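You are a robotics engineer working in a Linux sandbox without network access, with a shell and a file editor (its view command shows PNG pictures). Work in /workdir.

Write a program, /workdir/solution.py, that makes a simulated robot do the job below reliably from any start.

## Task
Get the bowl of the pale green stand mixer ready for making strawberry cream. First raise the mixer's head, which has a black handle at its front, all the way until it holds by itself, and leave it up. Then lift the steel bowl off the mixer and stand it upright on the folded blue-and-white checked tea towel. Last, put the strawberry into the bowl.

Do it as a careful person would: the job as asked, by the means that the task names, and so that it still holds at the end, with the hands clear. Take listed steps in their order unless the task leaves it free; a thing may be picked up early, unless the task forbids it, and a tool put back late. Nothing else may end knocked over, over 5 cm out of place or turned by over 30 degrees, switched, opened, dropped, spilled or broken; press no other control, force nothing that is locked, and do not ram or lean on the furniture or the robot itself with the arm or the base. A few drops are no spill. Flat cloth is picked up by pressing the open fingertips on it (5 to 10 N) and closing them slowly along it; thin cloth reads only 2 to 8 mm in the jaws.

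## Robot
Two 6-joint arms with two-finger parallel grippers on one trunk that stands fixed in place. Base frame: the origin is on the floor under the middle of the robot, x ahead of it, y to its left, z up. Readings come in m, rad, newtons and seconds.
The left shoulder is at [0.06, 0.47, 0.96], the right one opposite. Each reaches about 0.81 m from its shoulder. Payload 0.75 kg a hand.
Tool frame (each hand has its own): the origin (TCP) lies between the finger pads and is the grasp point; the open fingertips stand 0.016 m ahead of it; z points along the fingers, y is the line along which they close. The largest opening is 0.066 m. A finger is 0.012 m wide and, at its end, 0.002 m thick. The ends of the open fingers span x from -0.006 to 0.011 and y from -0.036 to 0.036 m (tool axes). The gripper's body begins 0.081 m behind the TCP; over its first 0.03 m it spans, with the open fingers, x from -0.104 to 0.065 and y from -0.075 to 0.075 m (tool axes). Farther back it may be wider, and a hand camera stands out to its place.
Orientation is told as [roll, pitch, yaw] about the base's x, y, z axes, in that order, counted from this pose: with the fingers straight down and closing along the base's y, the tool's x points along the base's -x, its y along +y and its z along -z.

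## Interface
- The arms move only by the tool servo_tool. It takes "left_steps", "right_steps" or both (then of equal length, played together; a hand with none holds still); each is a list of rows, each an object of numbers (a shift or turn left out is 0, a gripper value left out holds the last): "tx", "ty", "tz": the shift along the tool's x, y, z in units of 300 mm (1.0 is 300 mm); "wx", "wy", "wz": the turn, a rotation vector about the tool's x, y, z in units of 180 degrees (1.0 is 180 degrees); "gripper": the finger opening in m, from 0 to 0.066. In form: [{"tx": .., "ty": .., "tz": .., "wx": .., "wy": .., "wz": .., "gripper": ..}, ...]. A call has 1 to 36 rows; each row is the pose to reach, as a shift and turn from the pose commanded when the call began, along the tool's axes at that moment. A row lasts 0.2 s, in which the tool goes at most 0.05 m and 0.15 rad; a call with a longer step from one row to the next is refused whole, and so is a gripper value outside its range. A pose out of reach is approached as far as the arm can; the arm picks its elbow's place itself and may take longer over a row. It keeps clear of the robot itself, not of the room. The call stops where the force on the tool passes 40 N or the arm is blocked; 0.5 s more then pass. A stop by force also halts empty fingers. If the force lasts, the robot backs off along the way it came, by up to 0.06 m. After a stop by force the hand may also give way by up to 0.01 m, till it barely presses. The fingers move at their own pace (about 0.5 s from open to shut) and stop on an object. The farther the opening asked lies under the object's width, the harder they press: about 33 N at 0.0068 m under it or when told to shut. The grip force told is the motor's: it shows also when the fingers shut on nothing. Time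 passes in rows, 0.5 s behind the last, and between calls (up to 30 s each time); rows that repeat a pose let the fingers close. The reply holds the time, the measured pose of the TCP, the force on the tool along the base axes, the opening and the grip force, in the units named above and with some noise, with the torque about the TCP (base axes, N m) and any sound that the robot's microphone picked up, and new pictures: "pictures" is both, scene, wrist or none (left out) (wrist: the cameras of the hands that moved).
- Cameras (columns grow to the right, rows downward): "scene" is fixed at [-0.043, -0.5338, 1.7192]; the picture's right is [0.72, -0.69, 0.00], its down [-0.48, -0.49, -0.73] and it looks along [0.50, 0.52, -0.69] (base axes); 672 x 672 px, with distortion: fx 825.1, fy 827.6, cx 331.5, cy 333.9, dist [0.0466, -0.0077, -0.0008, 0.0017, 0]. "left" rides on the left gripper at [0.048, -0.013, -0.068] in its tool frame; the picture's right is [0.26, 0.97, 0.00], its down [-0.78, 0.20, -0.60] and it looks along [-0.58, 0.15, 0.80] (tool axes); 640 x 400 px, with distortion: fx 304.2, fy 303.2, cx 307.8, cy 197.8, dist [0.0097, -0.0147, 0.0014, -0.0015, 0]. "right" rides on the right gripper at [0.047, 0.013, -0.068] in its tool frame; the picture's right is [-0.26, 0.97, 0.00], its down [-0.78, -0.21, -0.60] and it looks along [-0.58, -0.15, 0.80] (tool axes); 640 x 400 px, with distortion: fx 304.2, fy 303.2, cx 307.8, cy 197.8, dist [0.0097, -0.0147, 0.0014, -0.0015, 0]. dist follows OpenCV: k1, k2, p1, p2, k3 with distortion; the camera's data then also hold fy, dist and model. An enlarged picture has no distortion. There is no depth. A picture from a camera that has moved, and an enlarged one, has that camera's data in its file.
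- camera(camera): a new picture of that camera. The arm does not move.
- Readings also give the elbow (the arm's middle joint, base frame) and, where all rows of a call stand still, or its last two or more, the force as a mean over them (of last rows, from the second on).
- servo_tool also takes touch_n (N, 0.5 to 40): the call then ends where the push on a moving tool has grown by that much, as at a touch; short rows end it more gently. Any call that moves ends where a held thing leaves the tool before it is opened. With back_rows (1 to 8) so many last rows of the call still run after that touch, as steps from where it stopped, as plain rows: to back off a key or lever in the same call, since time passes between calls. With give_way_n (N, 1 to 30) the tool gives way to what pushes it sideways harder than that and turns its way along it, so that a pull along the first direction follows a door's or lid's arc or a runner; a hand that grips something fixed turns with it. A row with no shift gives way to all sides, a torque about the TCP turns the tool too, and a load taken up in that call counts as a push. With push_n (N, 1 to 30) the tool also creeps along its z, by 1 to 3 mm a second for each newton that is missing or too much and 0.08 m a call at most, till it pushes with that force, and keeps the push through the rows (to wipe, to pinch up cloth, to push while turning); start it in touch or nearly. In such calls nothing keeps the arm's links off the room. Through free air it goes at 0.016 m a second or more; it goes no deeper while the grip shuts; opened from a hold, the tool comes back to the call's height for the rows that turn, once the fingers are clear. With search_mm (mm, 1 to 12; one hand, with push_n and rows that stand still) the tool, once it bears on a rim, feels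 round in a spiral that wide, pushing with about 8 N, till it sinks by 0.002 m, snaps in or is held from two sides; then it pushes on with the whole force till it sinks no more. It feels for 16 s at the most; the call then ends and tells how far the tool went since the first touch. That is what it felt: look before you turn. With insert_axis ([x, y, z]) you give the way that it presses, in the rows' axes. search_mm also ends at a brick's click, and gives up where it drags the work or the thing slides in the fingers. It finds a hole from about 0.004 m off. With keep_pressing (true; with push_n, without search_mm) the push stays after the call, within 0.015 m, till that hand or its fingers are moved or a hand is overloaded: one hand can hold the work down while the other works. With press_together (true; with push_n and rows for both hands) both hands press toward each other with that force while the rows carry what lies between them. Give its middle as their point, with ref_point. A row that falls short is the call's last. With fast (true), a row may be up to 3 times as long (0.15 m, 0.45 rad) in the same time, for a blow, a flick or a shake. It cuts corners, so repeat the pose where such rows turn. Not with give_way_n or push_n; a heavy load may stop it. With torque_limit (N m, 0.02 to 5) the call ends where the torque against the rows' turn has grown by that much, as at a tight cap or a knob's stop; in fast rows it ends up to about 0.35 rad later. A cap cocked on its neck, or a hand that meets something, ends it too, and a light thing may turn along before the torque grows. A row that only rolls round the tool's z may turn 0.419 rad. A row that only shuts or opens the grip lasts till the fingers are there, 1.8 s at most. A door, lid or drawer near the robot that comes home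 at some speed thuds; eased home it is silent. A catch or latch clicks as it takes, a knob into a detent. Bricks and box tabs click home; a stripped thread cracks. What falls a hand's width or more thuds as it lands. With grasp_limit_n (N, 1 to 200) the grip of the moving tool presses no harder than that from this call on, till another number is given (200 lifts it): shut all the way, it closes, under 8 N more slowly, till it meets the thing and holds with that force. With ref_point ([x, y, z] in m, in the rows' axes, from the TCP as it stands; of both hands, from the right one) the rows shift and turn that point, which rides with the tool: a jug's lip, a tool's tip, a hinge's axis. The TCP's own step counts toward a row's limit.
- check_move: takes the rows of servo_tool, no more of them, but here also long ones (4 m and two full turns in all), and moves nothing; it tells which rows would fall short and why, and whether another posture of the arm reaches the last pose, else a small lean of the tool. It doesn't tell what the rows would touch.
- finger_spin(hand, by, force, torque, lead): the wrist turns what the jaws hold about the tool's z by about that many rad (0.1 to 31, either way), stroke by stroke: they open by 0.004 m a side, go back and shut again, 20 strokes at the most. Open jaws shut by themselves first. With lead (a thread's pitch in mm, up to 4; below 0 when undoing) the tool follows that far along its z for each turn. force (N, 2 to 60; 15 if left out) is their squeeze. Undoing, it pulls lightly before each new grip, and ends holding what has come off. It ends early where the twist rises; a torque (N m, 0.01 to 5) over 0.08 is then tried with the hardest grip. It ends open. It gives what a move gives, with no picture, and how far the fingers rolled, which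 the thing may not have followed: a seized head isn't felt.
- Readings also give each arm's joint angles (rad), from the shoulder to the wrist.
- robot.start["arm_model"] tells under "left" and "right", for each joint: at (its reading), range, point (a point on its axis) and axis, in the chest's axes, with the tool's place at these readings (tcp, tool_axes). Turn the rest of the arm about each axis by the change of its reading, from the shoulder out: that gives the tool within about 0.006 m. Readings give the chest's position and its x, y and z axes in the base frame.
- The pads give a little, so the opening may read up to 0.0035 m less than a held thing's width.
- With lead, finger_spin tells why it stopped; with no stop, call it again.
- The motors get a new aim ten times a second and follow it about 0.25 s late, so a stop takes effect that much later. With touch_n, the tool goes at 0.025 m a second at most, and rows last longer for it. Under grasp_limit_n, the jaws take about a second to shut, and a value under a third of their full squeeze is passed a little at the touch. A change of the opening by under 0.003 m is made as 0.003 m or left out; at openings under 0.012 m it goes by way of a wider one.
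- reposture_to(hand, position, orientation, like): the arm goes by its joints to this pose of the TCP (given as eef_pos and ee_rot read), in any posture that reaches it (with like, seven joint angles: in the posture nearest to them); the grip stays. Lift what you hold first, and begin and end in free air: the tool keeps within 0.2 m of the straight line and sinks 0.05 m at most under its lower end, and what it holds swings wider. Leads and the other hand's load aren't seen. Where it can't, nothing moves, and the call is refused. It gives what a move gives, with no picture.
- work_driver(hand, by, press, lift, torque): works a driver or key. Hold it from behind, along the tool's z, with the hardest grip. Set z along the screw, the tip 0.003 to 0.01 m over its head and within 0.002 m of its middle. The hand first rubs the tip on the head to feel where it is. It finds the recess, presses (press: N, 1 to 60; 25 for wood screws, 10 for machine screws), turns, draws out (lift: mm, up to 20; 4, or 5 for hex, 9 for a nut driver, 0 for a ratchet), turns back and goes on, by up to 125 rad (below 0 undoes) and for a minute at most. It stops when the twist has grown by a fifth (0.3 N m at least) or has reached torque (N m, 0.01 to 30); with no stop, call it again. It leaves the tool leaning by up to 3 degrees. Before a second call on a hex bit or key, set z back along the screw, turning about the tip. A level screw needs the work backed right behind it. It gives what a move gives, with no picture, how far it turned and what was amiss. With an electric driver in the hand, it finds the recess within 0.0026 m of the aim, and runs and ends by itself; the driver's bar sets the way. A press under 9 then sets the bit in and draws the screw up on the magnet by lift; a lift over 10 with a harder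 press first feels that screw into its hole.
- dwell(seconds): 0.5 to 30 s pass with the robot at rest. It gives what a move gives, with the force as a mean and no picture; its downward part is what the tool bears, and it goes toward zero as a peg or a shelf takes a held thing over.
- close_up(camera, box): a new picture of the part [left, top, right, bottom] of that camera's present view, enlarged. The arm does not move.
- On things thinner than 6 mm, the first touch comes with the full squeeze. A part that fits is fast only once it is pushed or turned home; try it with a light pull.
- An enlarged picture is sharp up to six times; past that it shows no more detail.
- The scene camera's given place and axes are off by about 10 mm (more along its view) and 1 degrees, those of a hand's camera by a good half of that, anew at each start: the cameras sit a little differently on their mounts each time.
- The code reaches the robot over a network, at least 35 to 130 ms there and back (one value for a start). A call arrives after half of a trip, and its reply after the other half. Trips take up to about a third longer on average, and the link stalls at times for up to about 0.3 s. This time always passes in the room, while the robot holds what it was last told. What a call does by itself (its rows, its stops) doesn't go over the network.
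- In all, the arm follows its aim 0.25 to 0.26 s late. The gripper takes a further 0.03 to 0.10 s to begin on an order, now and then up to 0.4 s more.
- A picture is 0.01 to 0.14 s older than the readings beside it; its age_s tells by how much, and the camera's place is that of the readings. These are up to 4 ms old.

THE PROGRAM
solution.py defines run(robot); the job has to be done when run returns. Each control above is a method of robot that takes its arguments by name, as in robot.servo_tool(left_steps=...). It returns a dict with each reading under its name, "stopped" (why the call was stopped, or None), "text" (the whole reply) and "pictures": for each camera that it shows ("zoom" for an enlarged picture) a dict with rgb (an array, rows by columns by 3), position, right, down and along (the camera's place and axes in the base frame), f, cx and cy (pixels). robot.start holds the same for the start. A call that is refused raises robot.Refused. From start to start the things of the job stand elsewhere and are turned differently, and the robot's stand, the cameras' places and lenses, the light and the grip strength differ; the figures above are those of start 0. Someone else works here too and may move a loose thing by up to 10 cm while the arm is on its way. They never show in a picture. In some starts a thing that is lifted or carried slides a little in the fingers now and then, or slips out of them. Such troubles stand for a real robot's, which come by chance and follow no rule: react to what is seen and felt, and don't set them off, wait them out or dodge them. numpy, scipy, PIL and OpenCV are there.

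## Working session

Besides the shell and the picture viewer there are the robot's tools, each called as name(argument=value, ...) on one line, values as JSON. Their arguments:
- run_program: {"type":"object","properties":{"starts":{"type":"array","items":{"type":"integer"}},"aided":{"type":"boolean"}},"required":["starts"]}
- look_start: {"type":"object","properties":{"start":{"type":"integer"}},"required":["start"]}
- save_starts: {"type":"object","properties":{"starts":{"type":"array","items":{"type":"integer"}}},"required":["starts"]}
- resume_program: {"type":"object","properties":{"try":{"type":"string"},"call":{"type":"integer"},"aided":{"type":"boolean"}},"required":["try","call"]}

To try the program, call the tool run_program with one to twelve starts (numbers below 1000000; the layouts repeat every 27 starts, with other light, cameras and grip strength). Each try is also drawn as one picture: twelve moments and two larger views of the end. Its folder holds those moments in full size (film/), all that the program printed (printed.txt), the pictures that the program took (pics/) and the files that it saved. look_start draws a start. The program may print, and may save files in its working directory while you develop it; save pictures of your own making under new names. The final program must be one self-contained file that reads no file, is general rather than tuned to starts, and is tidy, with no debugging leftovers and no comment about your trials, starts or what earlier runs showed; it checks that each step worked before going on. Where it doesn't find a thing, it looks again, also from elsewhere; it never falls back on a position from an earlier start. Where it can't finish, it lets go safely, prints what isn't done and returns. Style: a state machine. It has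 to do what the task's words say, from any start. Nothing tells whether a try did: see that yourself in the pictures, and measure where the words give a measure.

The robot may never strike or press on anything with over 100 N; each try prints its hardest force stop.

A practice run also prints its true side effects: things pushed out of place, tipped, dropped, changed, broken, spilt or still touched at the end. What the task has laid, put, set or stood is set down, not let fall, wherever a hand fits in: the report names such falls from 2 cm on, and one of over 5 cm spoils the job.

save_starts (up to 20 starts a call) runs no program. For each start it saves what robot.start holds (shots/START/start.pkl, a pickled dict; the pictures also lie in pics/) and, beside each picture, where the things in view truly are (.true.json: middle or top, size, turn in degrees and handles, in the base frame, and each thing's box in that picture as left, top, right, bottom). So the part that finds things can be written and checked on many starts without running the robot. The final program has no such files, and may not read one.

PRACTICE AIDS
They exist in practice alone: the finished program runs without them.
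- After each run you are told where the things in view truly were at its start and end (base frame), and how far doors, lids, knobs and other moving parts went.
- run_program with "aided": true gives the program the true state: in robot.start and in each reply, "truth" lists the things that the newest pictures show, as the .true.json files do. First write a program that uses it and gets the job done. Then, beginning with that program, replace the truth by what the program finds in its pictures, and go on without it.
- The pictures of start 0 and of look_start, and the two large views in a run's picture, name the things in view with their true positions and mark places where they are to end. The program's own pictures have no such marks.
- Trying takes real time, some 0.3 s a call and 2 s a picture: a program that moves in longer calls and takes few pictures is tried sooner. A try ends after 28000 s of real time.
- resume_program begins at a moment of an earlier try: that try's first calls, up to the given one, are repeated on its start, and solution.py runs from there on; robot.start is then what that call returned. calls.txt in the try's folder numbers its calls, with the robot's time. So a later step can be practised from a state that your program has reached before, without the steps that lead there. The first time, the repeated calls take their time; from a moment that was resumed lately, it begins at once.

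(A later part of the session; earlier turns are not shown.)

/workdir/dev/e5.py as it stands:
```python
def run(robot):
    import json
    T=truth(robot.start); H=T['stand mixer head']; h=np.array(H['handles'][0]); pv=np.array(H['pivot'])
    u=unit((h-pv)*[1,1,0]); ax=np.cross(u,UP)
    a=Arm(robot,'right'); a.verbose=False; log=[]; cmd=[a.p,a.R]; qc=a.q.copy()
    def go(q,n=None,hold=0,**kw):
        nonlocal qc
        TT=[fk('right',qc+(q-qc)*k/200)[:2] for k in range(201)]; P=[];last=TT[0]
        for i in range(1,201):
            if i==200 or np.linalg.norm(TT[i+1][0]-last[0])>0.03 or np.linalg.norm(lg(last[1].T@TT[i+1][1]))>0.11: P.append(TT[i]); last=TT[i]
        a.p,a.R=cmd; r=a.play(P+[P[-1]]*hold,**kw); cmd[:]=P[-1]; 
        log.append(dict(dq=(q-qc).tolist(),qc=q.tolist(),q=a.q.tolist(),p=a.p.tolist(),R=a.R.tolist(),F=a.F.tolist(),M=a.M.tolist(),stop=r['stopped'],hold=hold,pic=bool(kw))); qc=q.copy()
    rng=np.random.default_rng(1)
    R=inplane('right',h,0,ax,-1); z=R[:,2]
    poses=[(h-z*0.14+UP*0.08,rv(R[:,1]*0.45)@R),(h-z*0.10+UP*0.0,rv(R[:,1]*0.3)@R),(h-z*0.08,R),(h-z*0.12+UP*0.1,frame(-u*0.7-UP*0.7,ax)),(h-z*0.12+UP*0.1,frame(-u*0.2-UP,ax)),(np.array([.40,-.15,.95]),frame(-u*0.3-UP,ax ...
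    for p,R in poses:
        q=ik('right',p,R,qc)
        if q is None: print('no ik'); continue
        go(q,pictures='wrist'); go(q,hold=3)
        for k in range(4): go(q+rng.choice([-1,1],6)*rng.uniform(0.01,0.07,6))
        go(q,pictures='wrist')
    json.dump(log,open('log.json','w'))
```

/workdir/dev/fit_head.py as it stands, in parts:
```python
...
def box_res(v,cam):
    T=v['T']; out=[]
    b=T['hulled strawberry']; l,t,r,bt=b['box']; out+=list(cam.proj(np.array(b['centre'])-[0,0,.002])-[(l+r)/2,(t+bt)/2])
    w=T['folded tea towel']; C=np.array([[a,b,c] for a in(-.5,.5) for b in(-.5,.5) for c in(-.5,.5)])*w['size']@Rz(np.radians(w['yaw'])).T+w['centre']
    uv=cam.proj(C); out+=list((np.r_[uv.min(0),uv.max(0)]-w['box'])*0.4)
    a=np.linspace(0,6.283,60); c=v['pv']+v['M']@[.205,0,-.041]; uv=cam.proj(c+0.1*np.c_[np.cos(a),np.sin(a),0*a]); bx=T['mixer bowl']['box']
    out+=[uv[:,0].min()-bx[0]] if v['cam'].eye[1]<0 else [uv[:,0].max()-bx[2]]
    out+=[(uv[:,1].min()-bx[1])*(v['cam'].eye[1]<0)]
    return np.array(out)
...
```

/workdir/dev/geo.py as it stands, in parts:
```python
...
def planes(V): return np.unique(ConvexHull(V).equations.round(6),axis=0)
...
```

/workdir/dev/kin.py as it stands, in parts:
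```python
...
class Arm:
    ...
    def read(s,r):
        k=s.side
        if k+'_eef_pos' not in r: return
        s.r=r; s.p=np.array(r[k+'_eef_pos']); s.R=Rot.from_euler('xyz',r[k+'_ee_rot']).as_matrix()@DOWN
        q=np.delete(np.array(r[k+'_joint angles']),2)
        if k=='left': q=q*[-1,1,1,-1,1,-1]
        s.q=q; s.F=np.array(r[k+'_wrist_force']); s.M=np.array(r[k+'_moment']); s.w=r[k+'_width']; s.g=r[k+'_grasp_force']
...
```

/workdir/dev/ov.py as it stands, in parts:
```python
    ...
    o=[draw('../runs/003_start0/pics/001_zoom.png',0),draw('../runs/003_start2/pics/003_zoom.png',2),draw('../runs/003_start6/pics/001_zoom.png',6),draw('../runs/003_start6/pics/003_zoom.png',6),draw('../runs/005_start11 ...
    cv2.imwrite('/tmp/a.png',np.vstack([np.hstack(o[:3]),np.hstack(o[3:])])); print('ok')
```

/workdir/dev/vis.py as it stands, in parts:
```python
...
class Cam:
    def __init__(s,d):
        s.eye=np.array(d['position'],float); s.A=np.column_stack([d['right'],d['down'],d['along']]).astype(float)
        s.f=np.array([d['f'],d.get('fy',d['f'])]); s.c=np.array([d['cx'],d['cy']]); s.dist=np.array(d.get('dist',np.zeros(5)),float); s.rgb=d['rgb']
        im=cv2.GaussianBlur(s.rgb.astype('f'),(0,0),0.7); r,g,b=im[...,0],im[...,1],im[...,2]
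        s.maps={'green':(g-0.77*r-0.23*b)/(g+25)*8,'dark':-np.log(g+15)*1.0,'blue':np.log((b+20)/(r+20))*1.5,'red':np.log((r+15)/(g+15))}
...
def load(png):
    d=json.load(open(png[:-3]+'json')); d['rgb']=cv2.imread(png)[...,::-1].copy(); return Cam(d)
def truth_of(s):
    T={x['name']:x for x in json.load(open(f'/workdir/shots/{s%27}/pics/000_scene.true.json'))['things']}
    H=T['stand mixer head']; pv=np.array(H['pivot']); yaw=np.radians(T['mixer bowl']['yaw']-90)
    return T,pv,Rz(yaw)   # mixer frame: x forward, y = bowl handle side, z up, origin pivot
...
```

```bash
cd /workdir/dev; cat > a_base.py <<'E'
import cv2
import numpy as np
from scipy.ndimage import gaussian_filter1d, maximum_filter1d
from scipy.spatial import ConvexHull
from scipy.spatial.transform import Rotation

# ---------------------------------------------------------------- geometry

UP = np.array([0.0, 0.0, 1.0])
FLAT = np.array([1.0, 1.0, 0.0])
DEG = np.pi / 180
norm = np.linalg.norm


def unit(v):
    return np.asarray(v, float) / norm(v)


def turn(vector):
    """Rotation matrix of a rotation vector."""
    return cv2.Rodrigues(np.asarray(vector, float))[0]


def turn_vector(matrix):
    return Rotation.from_matrix(matrix).as_rotvec()


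def about_y(a):
    return np.array([[np.cos(a), 0, np.sin(a)], [0, 1, 0], [-np.sin(a), 0, np.cos(a)]])


def about_z(a):
    return np.array([[np.cos(a), -np.sin(a), 0], [np.sin(a), np.cos(a), 0], [0, 0, 1]])


def heading(a):
    return np.array([np.cos(a), np.sin(a), 0.0])


def azimuth(v):
    return np.arctan2(v[1], v[0])


def tool_axes(pointing, closing):
    """Tool orientation with the fingers along `pointing`, closing as near `closing` as possible."""
    z = unit(pointing)
    y = unit(closing - z * (z @ closing))
    return np.column_stack([np.cross(y, z), y, z])


def mirrored(points):
    return np.vstack([points, np.array(points) * [1, -1, 1]])


def ring(radius, z, count=32):
    return np.array([heading(a) * radius + UP * z for a in np.arange(count) * 2 * np.pi / count])


def lattice(xs, ys, zs, pitch):
    ticks = [np.linspace(a, b, int(np.ceil((b - a) / pitch)) + 1) for a, b in (xs, ys, zs)]
    return np.array(np.meshgrid(*ticks)).reshape(3, -1).T


class Solid:
    """The convex hull of some points."""

    def __init__(self, points):
        self.points = np.asarray(points, float)
        self.hull = ConvexHull(self.points)
        self.planes = np.unique(self.hull.equations.round(6), axis=0)

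    def distance(self, points):
        """A lower bound of each point's distance; negative inside."""
        return (points @ self.planes[:, :3].T + self.planes[:, 3]).max(-1)

    def hides(self, eye, points, margin=0.0):
        """Whether the solid, grown by margin, lies between the eye and each point."""
        start = self.planes[:, :3] @ eye + self.planes[:, 3] - margin
        slope = (points - eye) @ self.planes[:, :3].T
        t = -start / np.where(np.abs(slope) < 1e-9, 1e-9, slope)
        enter = np.where(slope < 0, t, 0).max(1)
        leave = np.where(slope >= 0, t, 1).min(1)
        return enter < leave

    def outline(self, eye, pitch):
        """Points of the silhouette, with its direction and the outward normal at each."""
        faces = self.hull.equations
        seen = faces[:, :3] @ eye + faces[:, 3] > 0
        rows = []
        for face, corner in zip(*np.nonzero(seen[:, None] & ~seen[self.hull.neighbors])):
            a, b = self.points[np.delete(self.hull.simplices[face], corner)]
            outward = faces[face, :3] + faces[self.hull.neighbors[face, corner], :3]
            count = max(1, round(norm(b - a) / pitch))
            rows += [(a + (b - a) * (k + 0.5) / count, unit(b - a), outward) for k in range(count)]
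        return np.array(rows).reshape(-1, 3, 3)


def tube_outline(path, radius, eye, pitch):
    """Like Solid.outline, for a round rod bent along a path."""
    rows = []
    for a, b in zip(path[:-1], path[1:]):
        count = max(1, round(norm(b - a) / pitch))
        for k in range(count):
            middle = a + (b - a) * (k + 0.5) / count
            across = unit(np.cross(b - a, middle - eye))
            rows += [(middle + s * radius * across, unit(b - a), s * across) for s in (1, -1)]
    return np.array(rows)


def circle_outline(centre, radius, count=90):
    """Like Solid.outline, for a level circle."""
    outward = ring(1.0, 0.0, count)
    return np.stack([centre + radius * outward, np.cross(UP, outward), outward], 1)


E
cat > b_shapes.py <<'E'
# ---------------------------------------------------------------- shapes (m)
# The mixer's frame has its origin on the head's hinge, x toward the handle and z up.

HEAD = mirrored([
    (-0.025, 0.048, 0.016), (-0.028, 0.053, 0.019), (-0.033, 0.053, 0.1), (-0.034, 0.04, 0.098),
    (-0.011, 0.061, -0.001), (-0.012, 0.063, 0.093), (-0.015, 0.061, 0.109), (0.24, 0.063, -0.001),
    (0.24, 0.064, 0.093), (0.228, 0.061, 0.11), (0.238, 0.05, 0.106), (0.263, 0.06, 0.001),
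    (0.262, 0.062, 0.083), (0.272, 0.05, 0.001), (0.274, 0.05, 0.074)])
HANDLE = np.array([(0.275, -0.034, 0.056), (0.293, -0.034, 0.056), (0.2987, -0.0317, 0.056),
                   (0.301, -0.026, 0.056), (0.301, 0.026, 0.056), (0.2987, 0.0317, 0.056),
                   (0.293, 0.034, 0.056), (0.275, 0.034, 0.056)])
HANDLE_RADIUS = 0.0057
HANDLE_MIDDLE = np.array([0.301, 0.0, 0.056])
VENTS = np.array([0.035, 0.0, 0.108])
HEAD_TRAVEL = 50 * DEG
BEATER = mirrored([(x, y, z) for x in (0.2, 0.21)
                   for y, z in ((0.026, -0.17), (0.055, -0.125), (0.06, -0.065), (0.01, -0.04))])
HUB = np.vstack([ring(0.048, z, 12) for z in (0, -0.024)]) + [0.205, 0, 0]
COLUMN = mirrored([(x, 0.055, z) for x in (-0.035, 0.08) for z in (-0.2, 0)])
FOOT = mirrored([(x, y - inset, z) for z, inset in ((-0.228, 0.003), (-0.221, 0), (-0.207, 0), (-0.197, 0.009))
                 for x, y in ((-0.04 + inset, 0.1), (-0.022 + inset, 0.118),
                              (0.294 - inset, 0.118), (0.312 - inset, 0.1))])
TABLE_BELOW_HINGE = 0.233
SEATED_RIM = np.array([0.205, 0.0, -0.0415])

# The bowl is placed by the middle of its rim; the wall is given as (radius, height).
BOWL_WALL = np.array([(0.1, 0), (0.0985, -0.045), (0.09, -0.085), (0.072, -0.117), (0.047, -0.14), (0, -0.14)])
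BOWL_RADIUS, BOWL_HEIGHT, BOWL_DEPTH = 0.0995, 0.15, 0.14
TOWEL_SIDE, TOWEL_HEIGHT = 0.158, 0.017
BERRY_RADIUS, BERRY_HEIGHT = 0.017, 0.036

# The hand in its tool frame: rail, both cameras and the wrist motor, then one shut finger.
HAND_BODY = np.vstack([lattice((-0.019, 0.019), (-0.075, 0.075), (-0.095, -0.07), 0.02),
                       lattice((0.041, 0.064), (-0.024, 0.024), (-0.09, -0.068), 0.025),
                       lattice((-0.112, -0.036), (-0.021, 0.021), (-0.133, -0.095), 0.026),
                       lattice((-0.036, 0.02), (-0.025, 0.025), (-0.22, -0.095), 0.032)])
FINGER = np.array([(x, y, z) for z, xs, ys in (
    (0.016, (-0.003, 0.009), (0, 0.002)), (0, (-0.009, 0.013), (0.0015, 0.009)),
    (-0.015, (-0.015, 0.016), (0.003, 0.016)), (-0.03, (-0.022, 0.02), (0.0045, 0.023)),
    (-0.045, (-0.027, 0.028), (0.006, 0.026)), (-0.06, (-0.02, 0.02), (0.007, 0.026))) for x in xs for y in ys])
OPEN = 0.066


def fingers(opening):
    return mirrored(FINGER + [0, opening / 2, 0])


E
cat > c_view.py <<'E'
# ---------------------------------------------------------------- pictures


class View:
    """A picture with its camera's place."""

    def __init__(self, picture, occluders=()):
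        self.eye = np.array(picture["position"], float)
        self.axes = np.column_stack([picture[k] for k in ("right", "down", "along")]).astype(float)
        self.focal = np.array([picture["f"], picture.get("fy", picture["f"])])
        self.centre = np.array([picture["cx"], picture["cy"]])
        self.distortion = np.array(picture.get("dist", np.zeros(5)), float)
        r, g, b = cv2.split(cv2.GaussianBlur(np.asarray(picture["rgb"], np.float32), (0, 0), 0.7))
        self.maps = {"green": 8 * (g - 0.77 * r - 0.23 * b) / (g + 25), "dark": -np.log(g + 15),
                     "blue": 1.5 * np.log((b + 20) / (r + 20)), "red": np.log((r + 15) / (np.maximum(g, b) + 15))}
        self.hidden = np.zeros(g.shape, np.uint8)
        for points in occluders:
            points = points[(points - self.eye) @ self.axes[:, 2] > 0.004]
            if len(points) > 2:
                cv2.fillConvexPoly(self.hidden, cv2.convexHull(self.project(points).astype(np.int32)), 1)

    def moved(self, x, centre):
        """The same picture, its camera shifted by x[:3] and turned by x[3:] about a centre."""
        other = object.__new__(View)
        other.__dict__.update(self.__dict__)
        other.eye = centre + turn(x[3:]) @ (self.eye - centre) + x[:3]
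        other.axes = turn(x[3:]) @ self.axes
        return other

    def project(self, points):
        local = (np.asarray(points) - self.eye) @ self.axes
        x, y = np.moveaxis(local[..., :2] / np.maximum(local[..., 2:], 1e-3), -1, 0)
        k1, k2, p1, p2 = self.distortion[:4]
        r = x * x + y * y
        bent = np.stack([x * (k1 * r + k2 * r * r) + 2 * p1 * x * y + p2 * (r + 2 * x * x),
                         y * (k1 * r + k2 * r * r) + 2 * p2 * x * y + p1 * (r + 2 * y * y)], -1)
        return (np.stack([x, y], -1) + bent * (r < 2.5)[..., None]) * self.focal + self.centre

    def rays(self, pixels):
        matrix = np.array([[self.focal[0], 0, self.centre[0]], [0, self.focal[1], self.centre[1]], [0, 0, 1]])
        flat = cv2.undistortPoints(np.asarray(pixels, float).reshape(-1, 1, 2), matrix, self.distortion)
        rays = np.insert(flat.reshape(-1, 2), 2, 1.0, axis=1) @ self.axes.T
        return rays / norm(rays, axis=1, keepdims=True)

    def at_height(self, pixels, z):
        rays = self.rays(pixels)
        return self.eye + rays * ((z - self.eye[2]) / np.minimum(rays[:, 2], -1e-3))[:, None]

    def shows(self, points):
        """Whether each point falls inside the picture and beside the fingers."""
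        u, v = self.project(points).T
        height, width = self.hidden.shape
        inside = ((points - self.eye) @ self.axes[:, 2] > 0.02) & (u > 3) & (v > 3) & (u < width - 4) & (v < height - 4)
        return inside & (self.hidden[np.clip(v, 0, height - 1).astype(int), np.clip(u, 0, width - 1).astype(int)] == 0)

    def edge_strength(self, cue, pixels, normals, reach):
        """Strength (0 to 1) of an edge on each normal, for offsets from -reach to reach in half pixels.

        The cue names the map that is higher inside the outline; "any" takes a step in either direction.
        """
        half = 3 if cue == "any" else 5
        offsets = np.arange(-2 * reach - half, 2 * reach + half + 1) / 2
        u, v = np.moveaxis(pixels[:, None] + normals[:, None] * offsets[:, None], -1, 0).astype(np.float32)
        kernel = np.r_[1:half + 1, 0, -half:0][None] / (half * (half + 1) / 2)

        def step(name):
            line = cv2.remap(self.maps[name], u, v, cv2.INTER_LINEAR, borderMode=cv2.BORDER_REPLICATE)
            return cv2.filter2D(line, -1, kernel)[:, half:-half]

        raw = 2 * np.hypot(step("dark"), step("blue")) if cue == "any" else np.maximum(step(cue), 0)
        hidden = cv2.remap(self.hidden, u, v, cv2.INTER_NEAREST, borderValue=1)[:, half:-half]
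        return raw * raw / (raw * raw + 0.09) * (hidden == 0)


class Fit:
    """Moves a view's camera so that known outlines fall on the picture's edges.

    outlines(view) gives {name: (cue, rows of point, direction, outward)}. The camera may move by
    spread @ z, z being about unit size, with turns taken about centre. Afterwards x is that move, view the
    moved view and found[name] the number of outline points that lie on an edge, out of tried[name].
    """

    def __init__(self, view, outlines, spread, centre, reach):
        self.start, self.outlines, self.spread, self.centre = view, outlines, spread, centre
        self.z = np.zeros(spread.shape[1])
        self.found, self.tried = {}, {}
        chance = np.random.default_rng(0)
        while reach > 7:
            self.search(reach, chance)
            reach = int(reach * 0.45)
        for reach in (6, 4, 3, 3):
            self.refine(reach)
        self.x = spread @ self.z
        self.view = view.moved(self.x, centre)

    def measure(self, reach):
        """Edge strengths across the outlines, how z shifts each outline point, and the points' names."""
        view = self.start.moved(self.spread @ self.z, self.centre)
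        nudged = [self.start.moved(self.spread @ (self.z + d), self.centre) for d in np.eye(len(self.z)) * 1e-3]
        strengths, slopes, names = [np.zeros((0, 4 * reach + 1))], [np.zeros((0, len(self.z)))], []
        for name, (cue, rows) in self.outlines(view).items():
            self.found[name] = self.tried[name] = 0
            rows = rows[view.shows(rows[:, 0])] if len(rows) else rows
            if len(rows):
                points = rows[:, 0]
                pixels = view.project(points)
                normals = (view.project(points + 1e-4 * rows[:, 1]) - pixels)[:, ::-1] * [1, -1]
                normals *= np.where(((view.project(points + 1e-4 * rows[:, 2]) - pixels) * normals).sum(1) < 0, -1, 1)[:, None]
                normals /= norm(normals, axis=1, keepdims=True) + 1e-12
                strengths.append(view.edge_strength(cue, pixels, normals, reach))
                slopes.append(np.column_stack([((v.project(points) - pixels) * normals).sum(1) * 1e3 for v in nudged]))
                names += [name] * len(rows)
        return np.vstack(strengths), np.vstack(slopes), np.array(names)

    def search(self, reach, chance):
        """Coarse step: samples camera moves and narrows in on those that put most outline on edges."""
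        strength, slope, _ = self.measure(reach)
        if len(slope) < 10:
            return
        blur = max(2, reach // 5)
        strength = gaussian_filter1d(maximum_filter1d(strength, blur | 1, axis=1), blur * 0.8, axis=1)
        strength[:, [0, -1]] = 0
        rows = np.arange(len(slope))
        mean = np.zeros(len(self.z))
        cover = np.linalg.inv(np.eye(len(mean)) + slope.T @ slope / len(slope) / (0.35 * reach) ** 2)
        for count in (3000, 1000, 600, 600):
            steps = np.vstack([mean, chance.multivariate_normal(mean, cover, count)])
            at = np.clip(np.rint(2 * (steps @ slope.T + reach)).astype(int), 0, 4 * reach)
            score = strength[rows, at].mean(1) - 0.004 * ((steps + self.z) ** 2).sum(1)
            best = steps[np.argsort(-score)[:25]]
            mean, cover = best[0], np.atleast_2d(np.cov(best.T)) + 0.05 * cover
        self.z = self.z + mean

    def refine(self, reach):
        """Fine step: robust least squares on the nearest edges."""
        strength, slope, names = self.measure(reach)
        if len(slope) < 10:
            return
        offsets = np.arange(-2 * reach, 2 * reach + 1) / 2
        peak = strength.max(1)
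        near = np.abs(offsets - offsets[(strength - 0.01 * np.abs(offsets)).argmax(1)][:, None]) <= 2
        weight = near * np.maximum(strength - 0.6 * peak[:, None], 0) + 1e-9
        miss = weight @ offsets / weight.sum(1)
        step = np.zeros(len(self.z))
        for _ in range(4):
            trust = 0.15 * peak * (peak > 0.3) / (1 + ((miss - slope @ step) / (reach / 3)) ** 2)
            step = np.linalg.solve(slope.T @ (slope * trust[:, None]) + np.eye(len(step)), slope.T @ (trust * miss) - self.z)
        self.z = self.z + step
        on_edge = (peak > 0.4) & (np.abs(miss - slope @ step) < 1.8)
        for name in self.found:
            self.found[name], self.tried[name] = int(on_edge[names == name].sum()), int((names == name).sum())

    def holds(self, name, least, share=0.5):
        return self.found.get(name, 0) >= max(least, share * self.tried.get(name, 0))


E
cat > util.py <<'E'
import json,pickle,glob,sys,time
for f in ('a_base.py','b_shapes.py','c_view.py'): exec(open('/workdir/dev/'+f).read())
np.set_printoptions(suppress=True,linewidth=200)
def pic(png):
    d=json.load(open(png[:-3]+'json')); d['rgb']=cv2.imread(png)[...,::-1].copy(); return d
def truth_of(s):
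    T={x['name']:x for x in json.load(open(f'/workdir/shots/{s%27}/pics/000_scene.true.json'))['things']}
    return T,np.array(T['stand mixer head']['pivot']),about_z(np.radians(T['mixer bowl']['yaw']-90))
MOUNT={}
_s=pickle.load(open('/workdir/shots/0/start.pkl','rb'))
for k in ('left','right'):
    R=Rotation.from_euler('xyz',_s[k+'_ee_rot']).as_matrix()@np.diag([-1,1,-1]); v=View(_s['pictures'][k]); MOUNT[k]=(R.T@(v.eye-_s[k+'_eef_pos']),R.T@v.axes)
def tool_of(d,side):
    A=np.column_stack([d[k] for k in ('right','down','along')]); R=A@MOUNT[side][1].T; return np.array(d['position'])-R@MOUNT[side][0],R
def overlay(d,view,outl,extra=None):
    im=(255*(d['rgb'][...,::-1]/255.)**.75).astype(np.uint8).copy()
    im[view.hidden>0]=im[view.hidden>0]*0.7+[60,0,0]
    for name,(cue,rows) in outl.items():
        if len(rows):
            for p in view.project(rows[view.shows(rows[:,0]),0]): cv2.circle(im,tuple((p*8).astype(int)),9,{'green':(0,0,255),'dark':(0,255,255),'any':(0,255,0),'blue':(255,0,255),'red':(255,255,0)}[cue],-1,cv2.LINE_AA,3)
    if extra: cv2.putText(im,extra,(4,16),0,0.5,(0,255,255))
    return im
def sheet(ims,cols,w,out='/tmp/a.png'):
    ims=[cv2.resize(i,(w,int(i.shape[0]*w/i.shape[1])),interpolation=cv2.INTER_AREA) for i in ims]; h=max(i.shape[0] for i in ims)
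    M=np.zeros((h*((len(ims)+cols-1)//cols),w*cols,3),np.uint8)
    for k,i in enumerate(ims): M[h*(k//cols):h*(k//cols)+i.shape[0],w*(k%cols):w*(k%cols+1)]=i
    cv2.imwrite(out,M)
E
cat > t1.py <<'E'
from util import *
ims=[]
for s in (0,11,3):
    T,pv,M=truth_of(s); head=Solid(HEAD@M.T+pv); foot=Solid(FOOT@M.T+pv); c=pv+M@SEATED_RIM
    bowl=Solid(np.vstack([ring(r,z,48) for r,z in BOWL_WALL[:-1]])+c); col=Solid(COLUMN@M.T+pv)
    w=T['folded tea towel']; towel=Solid(lattice((-.078,.078),(-.08,.08),(-.007,.007),1)@about_z(np.radians(w['yaw'])).T+w['centre'])
    def outl(v):
        def vis(rows,*S): 
            for x in S: rows=rows[~x.hides(v.eye,rows[:,0],-0.002)]
            return rows
        rim=circle_outline(c,BOWL_RADIUS)
        return dict(head=('green',head.outline(v.eye,.005)),handle=('dark',vis(tube_outline(HANDLE@M.T+pv,HANDLE_RADIUS,v.eye,.004),head)),rim=('any',vis(rim,head,bowl)),towel=('blue',vis(towel.outline(v.eye,.01),head,bowl,col)),foot=('dark',vis(foot.outline(v.eye,.012),head,bowl,col)))
    for i,f in enumerate(sorted(glob.glob(f'../runs/008_start{s}/pics/*right.png'))[1:]):
        d=pic(f); p,R=tool_of(d,'right'); F=fingers(.066); g=F+np.sign(F-np.repeat([F[:24].mean(0),F[24:].mean(0)],24,0))*.002
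        v=View(d,[g[:24]@R.T+p,g[24:]@R.T+p]); t=time.time()
        fit=Fit(v,outl,np.diag([.015]*3+[.05]*3),p,50)
        print(s,i,'world dp',(fit.x[:3]*1e3).round(1),'rot',np.degrees(fit.x[3:]).round(1),'tool dp',(R.T@fit.x[:3]*1e3).round(1),np.degrees(R.T@fit.x[3:]).round(1),' '.join(f'{k}:{fit.found[k]}/{fit.tried[k]}' for k in fit.found),round(time.time()-t,2))
        if s==11 and i%2: ims.append(overlay(d,fit.view,outl(fit.view)))
sheet(ims,3,640)
E
rm /tmp/a.png; python3 t1.py
```

```text
0 0 world dp [ -5.   -4.3 -10.3] rot [-1.9  2.8  3.2] tool dp [ 3.7 10.3 -5.6] [-3.  -3.2 -1.5] head:126/172 handle:13/19 rim:26/29 towel:0/0 foot:0/0 0.1
0 1 world dp [-7.7  1.9 -6.6] rot [-1.9  4.   1.4] tool dp [-3.2  6.6 -7.2] [-4.3 -1.5 -1.3] head:120/177 handle:18/38 rim:28/30 towel:0/0 foot:0/0 0.1
0 2 world dp [-9.4 -5.3 -8.7] rot [-3.9  3.4 -0.2] tool dp [  2.3   8.7 -10.5] [-4.4  0.2 -2.8] head:42/100 handle:29/58 rim:34/60 towel:0/0 foot:0/0 0.08
0 3 world dp [-13.2  -8.  -12.9] rot [-0.2  3.  -0.9] tool dp [  4.   13.3 -14.6] [-3.   0.9  0.6] head:42/100 handle:22/58 rim:55/76 towel:0/0 foot:0/0 0.07
0 4 world dp [ -3.1 -10.3   9.1] rot [ 0.3 -0.3  0.1] tool dp [ 6.9 -8.8 -8.7] [ 0.4 -0.1  0. ] head:30/66 handle:28/58 rim:22/22 towel:0/0 foot:0/0 0.07
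0 5 world dp [ -2.6 -11.9  12.5] rot [-0.7  0.3 -2.2] tool dp [  8.6 -12.1  -9.2] [-0.7  2.2 -0.3] head:31/90 handle:19/58 rim:18/23 towel:0/0 foot:0/0 0.07
0 6 world dp [-0.2 -0.5 13.8] rot [ 2.9 -0.1 -0.2] tool dp [ -9.1  -0.2 -10.4] [-1.3 -2.1  1.5] head:139/204 handle:24/58 rim:25/36 towel:0/2 foot:0/0 0.1
0 7 world dp [ 0.8 -1.  13.2] rot [ 2.9 -0.1  0. ] tool dp [-8.9 -1.1 -9.8] [-1.5 -2.2  1.3] head:150/204 handle:23/58 rim:25/36 towel:0/2 foot:0/0 0.1
0 8 world dp [-1.8  8.2  8.2] rot [ 2.9 -0.1  0.2] tool dp [-6.   7.1 -7.2] [-2.  -2.1  0.2] head:136/204 handle:45/58 rim:53/60 towel:19/41 foot:16/47 0.12
0 9 world dp [-2.6  8.8  8.3] rot [ 2.7 -0.   0.1] tool dp [-5.9  8.  -7.3] [-1.9 -2.   0.2] head:129/199 handle:42/58 rim:57/59 towel:22/41 foot:16/47 0.12
0 10 world dp [-2.2  8.6  2.5] rot [ 3.5 -1.3 -0.5] tool dp [-5.   7.6 -1.3] [-1.4 -3.4  0.9] head:0/0 handle:0/0 rim:44/56 towel:17/32 foot:18/56 0.08
0 11 world dp [-5.2  7.2  7.2] rot [ 2.8 -1.  -0.3] tool dp [-3.4  8.7 -6.5] [-1.1 -2.7  0.7] head:47/72 handle:0/0 rim:35/56 towel:21/31 foot:10/57 0.08
11 0 world dp [ 2.7 -3.6 -6.1] rot [-1.8  1.4  1.9] tool dp [3.7 6.1 2.5] [-1.5 -1.9 -1.7] head:112/167 handle:6/16 rim:26/27 towel:0/0 foot:0/2 0.08
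11 1 world dp [ 3.1 -7.6 -4. ] rot [-1.9  1.7  3. ] tool dp [7.8 4.1 2.6] [-1.8 -3.  -1.8] head:118/172 handle:8/19 rim:27/28 towel:0/0 foot:0/2 0.08
11 2 world dp [-2.6 -3.4 -3.5] rot [-3.1  1.5 -0.6] tool dp [ 2.7  3.5 -3.2] [-2.1  0.6 -2.7] head:42/100 handle:31/58 rim:26/44 towel:0/0 foot:0/0 0.07
11 3 world dp [-7.  -5.  -6.3] rot [ 0.3  1.2 -1.8] tool dp [ 3.4  6.5 -7.7] [-1.2  1.8  0.6] head:38/100 handle:25/58 rim:52/70 towel:0/0 foot:0/0 0.08
11 4 world dp [ 1.4 -6.3  7.9] rot [-0.  -0.5  0. ] tool dp [ 6.2 -7.8 -2.1] [ 0.4 -0.  -0.3] head:29/68 handle:31/58 rim:16/21 towel:0/0 foot:0/0 0.07
11 5 world dp [ -3.4 -13.    9.1] rot [-0.5  0.6 -1.9] tool dp [ 9.8 -8.6 -9.6] [-0.8  1.9 -0. ] head:34/94 handle:30/58 rim:19/29 towel:0/0 foot:0/0 0.07
11 6 world dp [ 4.1  1.8 17.2] rot [1.7 0.2 0.2] tool dp [-14.8  -1.6  -9.8] [-1.2 -1.1  0.7] head:143/204 handle:21/58 rim:25/35 towel:0/6 foot:0/0 0.09
11 7 world dp [ 4.6  1.5 17.3] rot [1.8 0.2 0.3] tool dp [-15.   -1.9  -9.6] [-1.3 -1.1  0.7] head:146/201 handle:22/58 rim:24/34 towel:0/4 foot:0/0 0.09
11 8 world dp [0.2 9.4 7.7] rot [2.  0.3 1. ] tool dp [-8.1  6.5 -6.2] [-1.8 -1.2 -0.7] head:123/201 handle:36/58 rim:52/58 towel:23/42 foot:9/48 0.11
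11 9 world dp [-0.3  9.   7.4] rot [2.  0.3 1.1] tool dp [-7.6  6.5 -6.1] [-1.8 -1.3 -0.8] head:128/201 handle:44/58 rim:48/54 towel:23/42 foot:10/49 0.1
11 10 world dp [3.7 9.2 2. ] rot [ 2.5 -0.8  1. ] tool dp [-9.3  3.8  0.3] [-1.4 -2.3 -0.6] head:0/0 handle:0/0 rim:39/43 towel:25/42 foot:16/58 0.07
11 11 world dp [-0.2  9.   4.8] rot [ 2.2 -0.9  0.8] tool dp [-7.3  6.5 -2.8] [-1.1 -2.1 -0.5] head:43/59 handle:0/0 rim:33/42 towel:26/42 foot:15/60 0.08
3 0 world dp [-6.2 23.9 12. ] rot [-1.3  0.8  3.6] tool dp [-24.4 -12.1  -3.5] [-1.  -3.7 -1.2] head:104/166 handle:19/36 rim:1/4 towel:0/0 foot:0/0 0.08
3 1 world dp [ 1.1 20.   7.7] rot [0.2 0.6 5.8] tool dp [-19.6  -7.9   3.7] [-0.5 -5.8  0.2] head:107/160 handle:19/37 rim:6/7 towel:0/0 foot:0/0 0.09
3 2 world dp [20.7 22.  -1.1] rot [-2.2  0.8  2.9] tool dp [-15.7   1.1  25.8] [-1.3 -2.9 -1.9] head:26/82 handle:10/58 rim:6/20 towel:0/0 foot:0/0 0.07
3 3 world dp [20.6 -1.6 -1. ] rot [-0.6  3.8  1.3] tool dp [ 6.8  0.9 19.5] [-3.8 -1.4  0.4] head:15/100 handle:25/58 rim:24/63 towel:0/0 foot:0/0 0.08
3 4 world dp [21.1  9.6 -1.8] rot [-3.6 -1.4 -1.4] tool dp [ 3.4  1.4 23. ] [-0.8  1.5 -3.8] head:20/75 handle:25/58 rim:10/18 towel:0/0 foot:0/0 0.07
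3 5 world dp [16.5  7.   0.2] rot [-2.5  0.9 -1.9] tool dp [ 3.  -0.8 17.7] [-2.1  1.9 -1.6] head:24/84 handle:22/58 rim:16/36 towel:0/0 foot:0/0 0.07
3 6 world dp [ 7.1 12.1  2. ] rot [-3.2 -0.9  1.1] tool dp [-11.3   3.5   7.9] [ 1.4  1.7 -2.8] head:138/204 handle:23/58 rim:28/40 towel:0/22 foot:0/0 0.11
3 7 world dp [ 7.7 12.   1.4] rot [-3.3 -0.8  1.2] tool dp [-11.1   3.    8.6] [ 1.3  1.8 -2.8] head:140/204 handle:24/58 rim:29/41 towel:0/21 foot:0/0 0.1
3 8 world dp [ 6.1 12.5 -4.1] rot [-3.9 -1.9 -0.5] tool dp [-12.1   4.6   6.5] [ 4.1  1.4 -0.3] head:126/199 handle:42/58 rim:38/49 towel:0/10 foot:9/39 0.11
3 9 world dp [ 5.1 12.9 -3.5] rot [-3.9 -1.9 -0.5] tool dp [-11.9   5.5   5.8] [ 4.1  1.5 -0.2] head:129/201 handle:36/58 rim:50/56 towel:1/4 foot:10/39 0.11
3 10 world dp [ 3.4 19.3 -6.8] rot [-1.8 -3.1  0.8] tool dp [-13.4  11.3  11.1] [ 3.1 -0.9 -1.8] head:29/40 handle:0/0 rim:25/45 towel:24/28 foot:17/60 0.08
3 11 world dp [ 3.2 19.8 -6.4] rot [-2.  -3.1  0.9] tool dp [-13.6  11.8  10.9] [ 3.2 -0.8 -1.9] head:31/49 handle:0/0 rim:25/44 towel:24/28 foot:16/61 0.08
```

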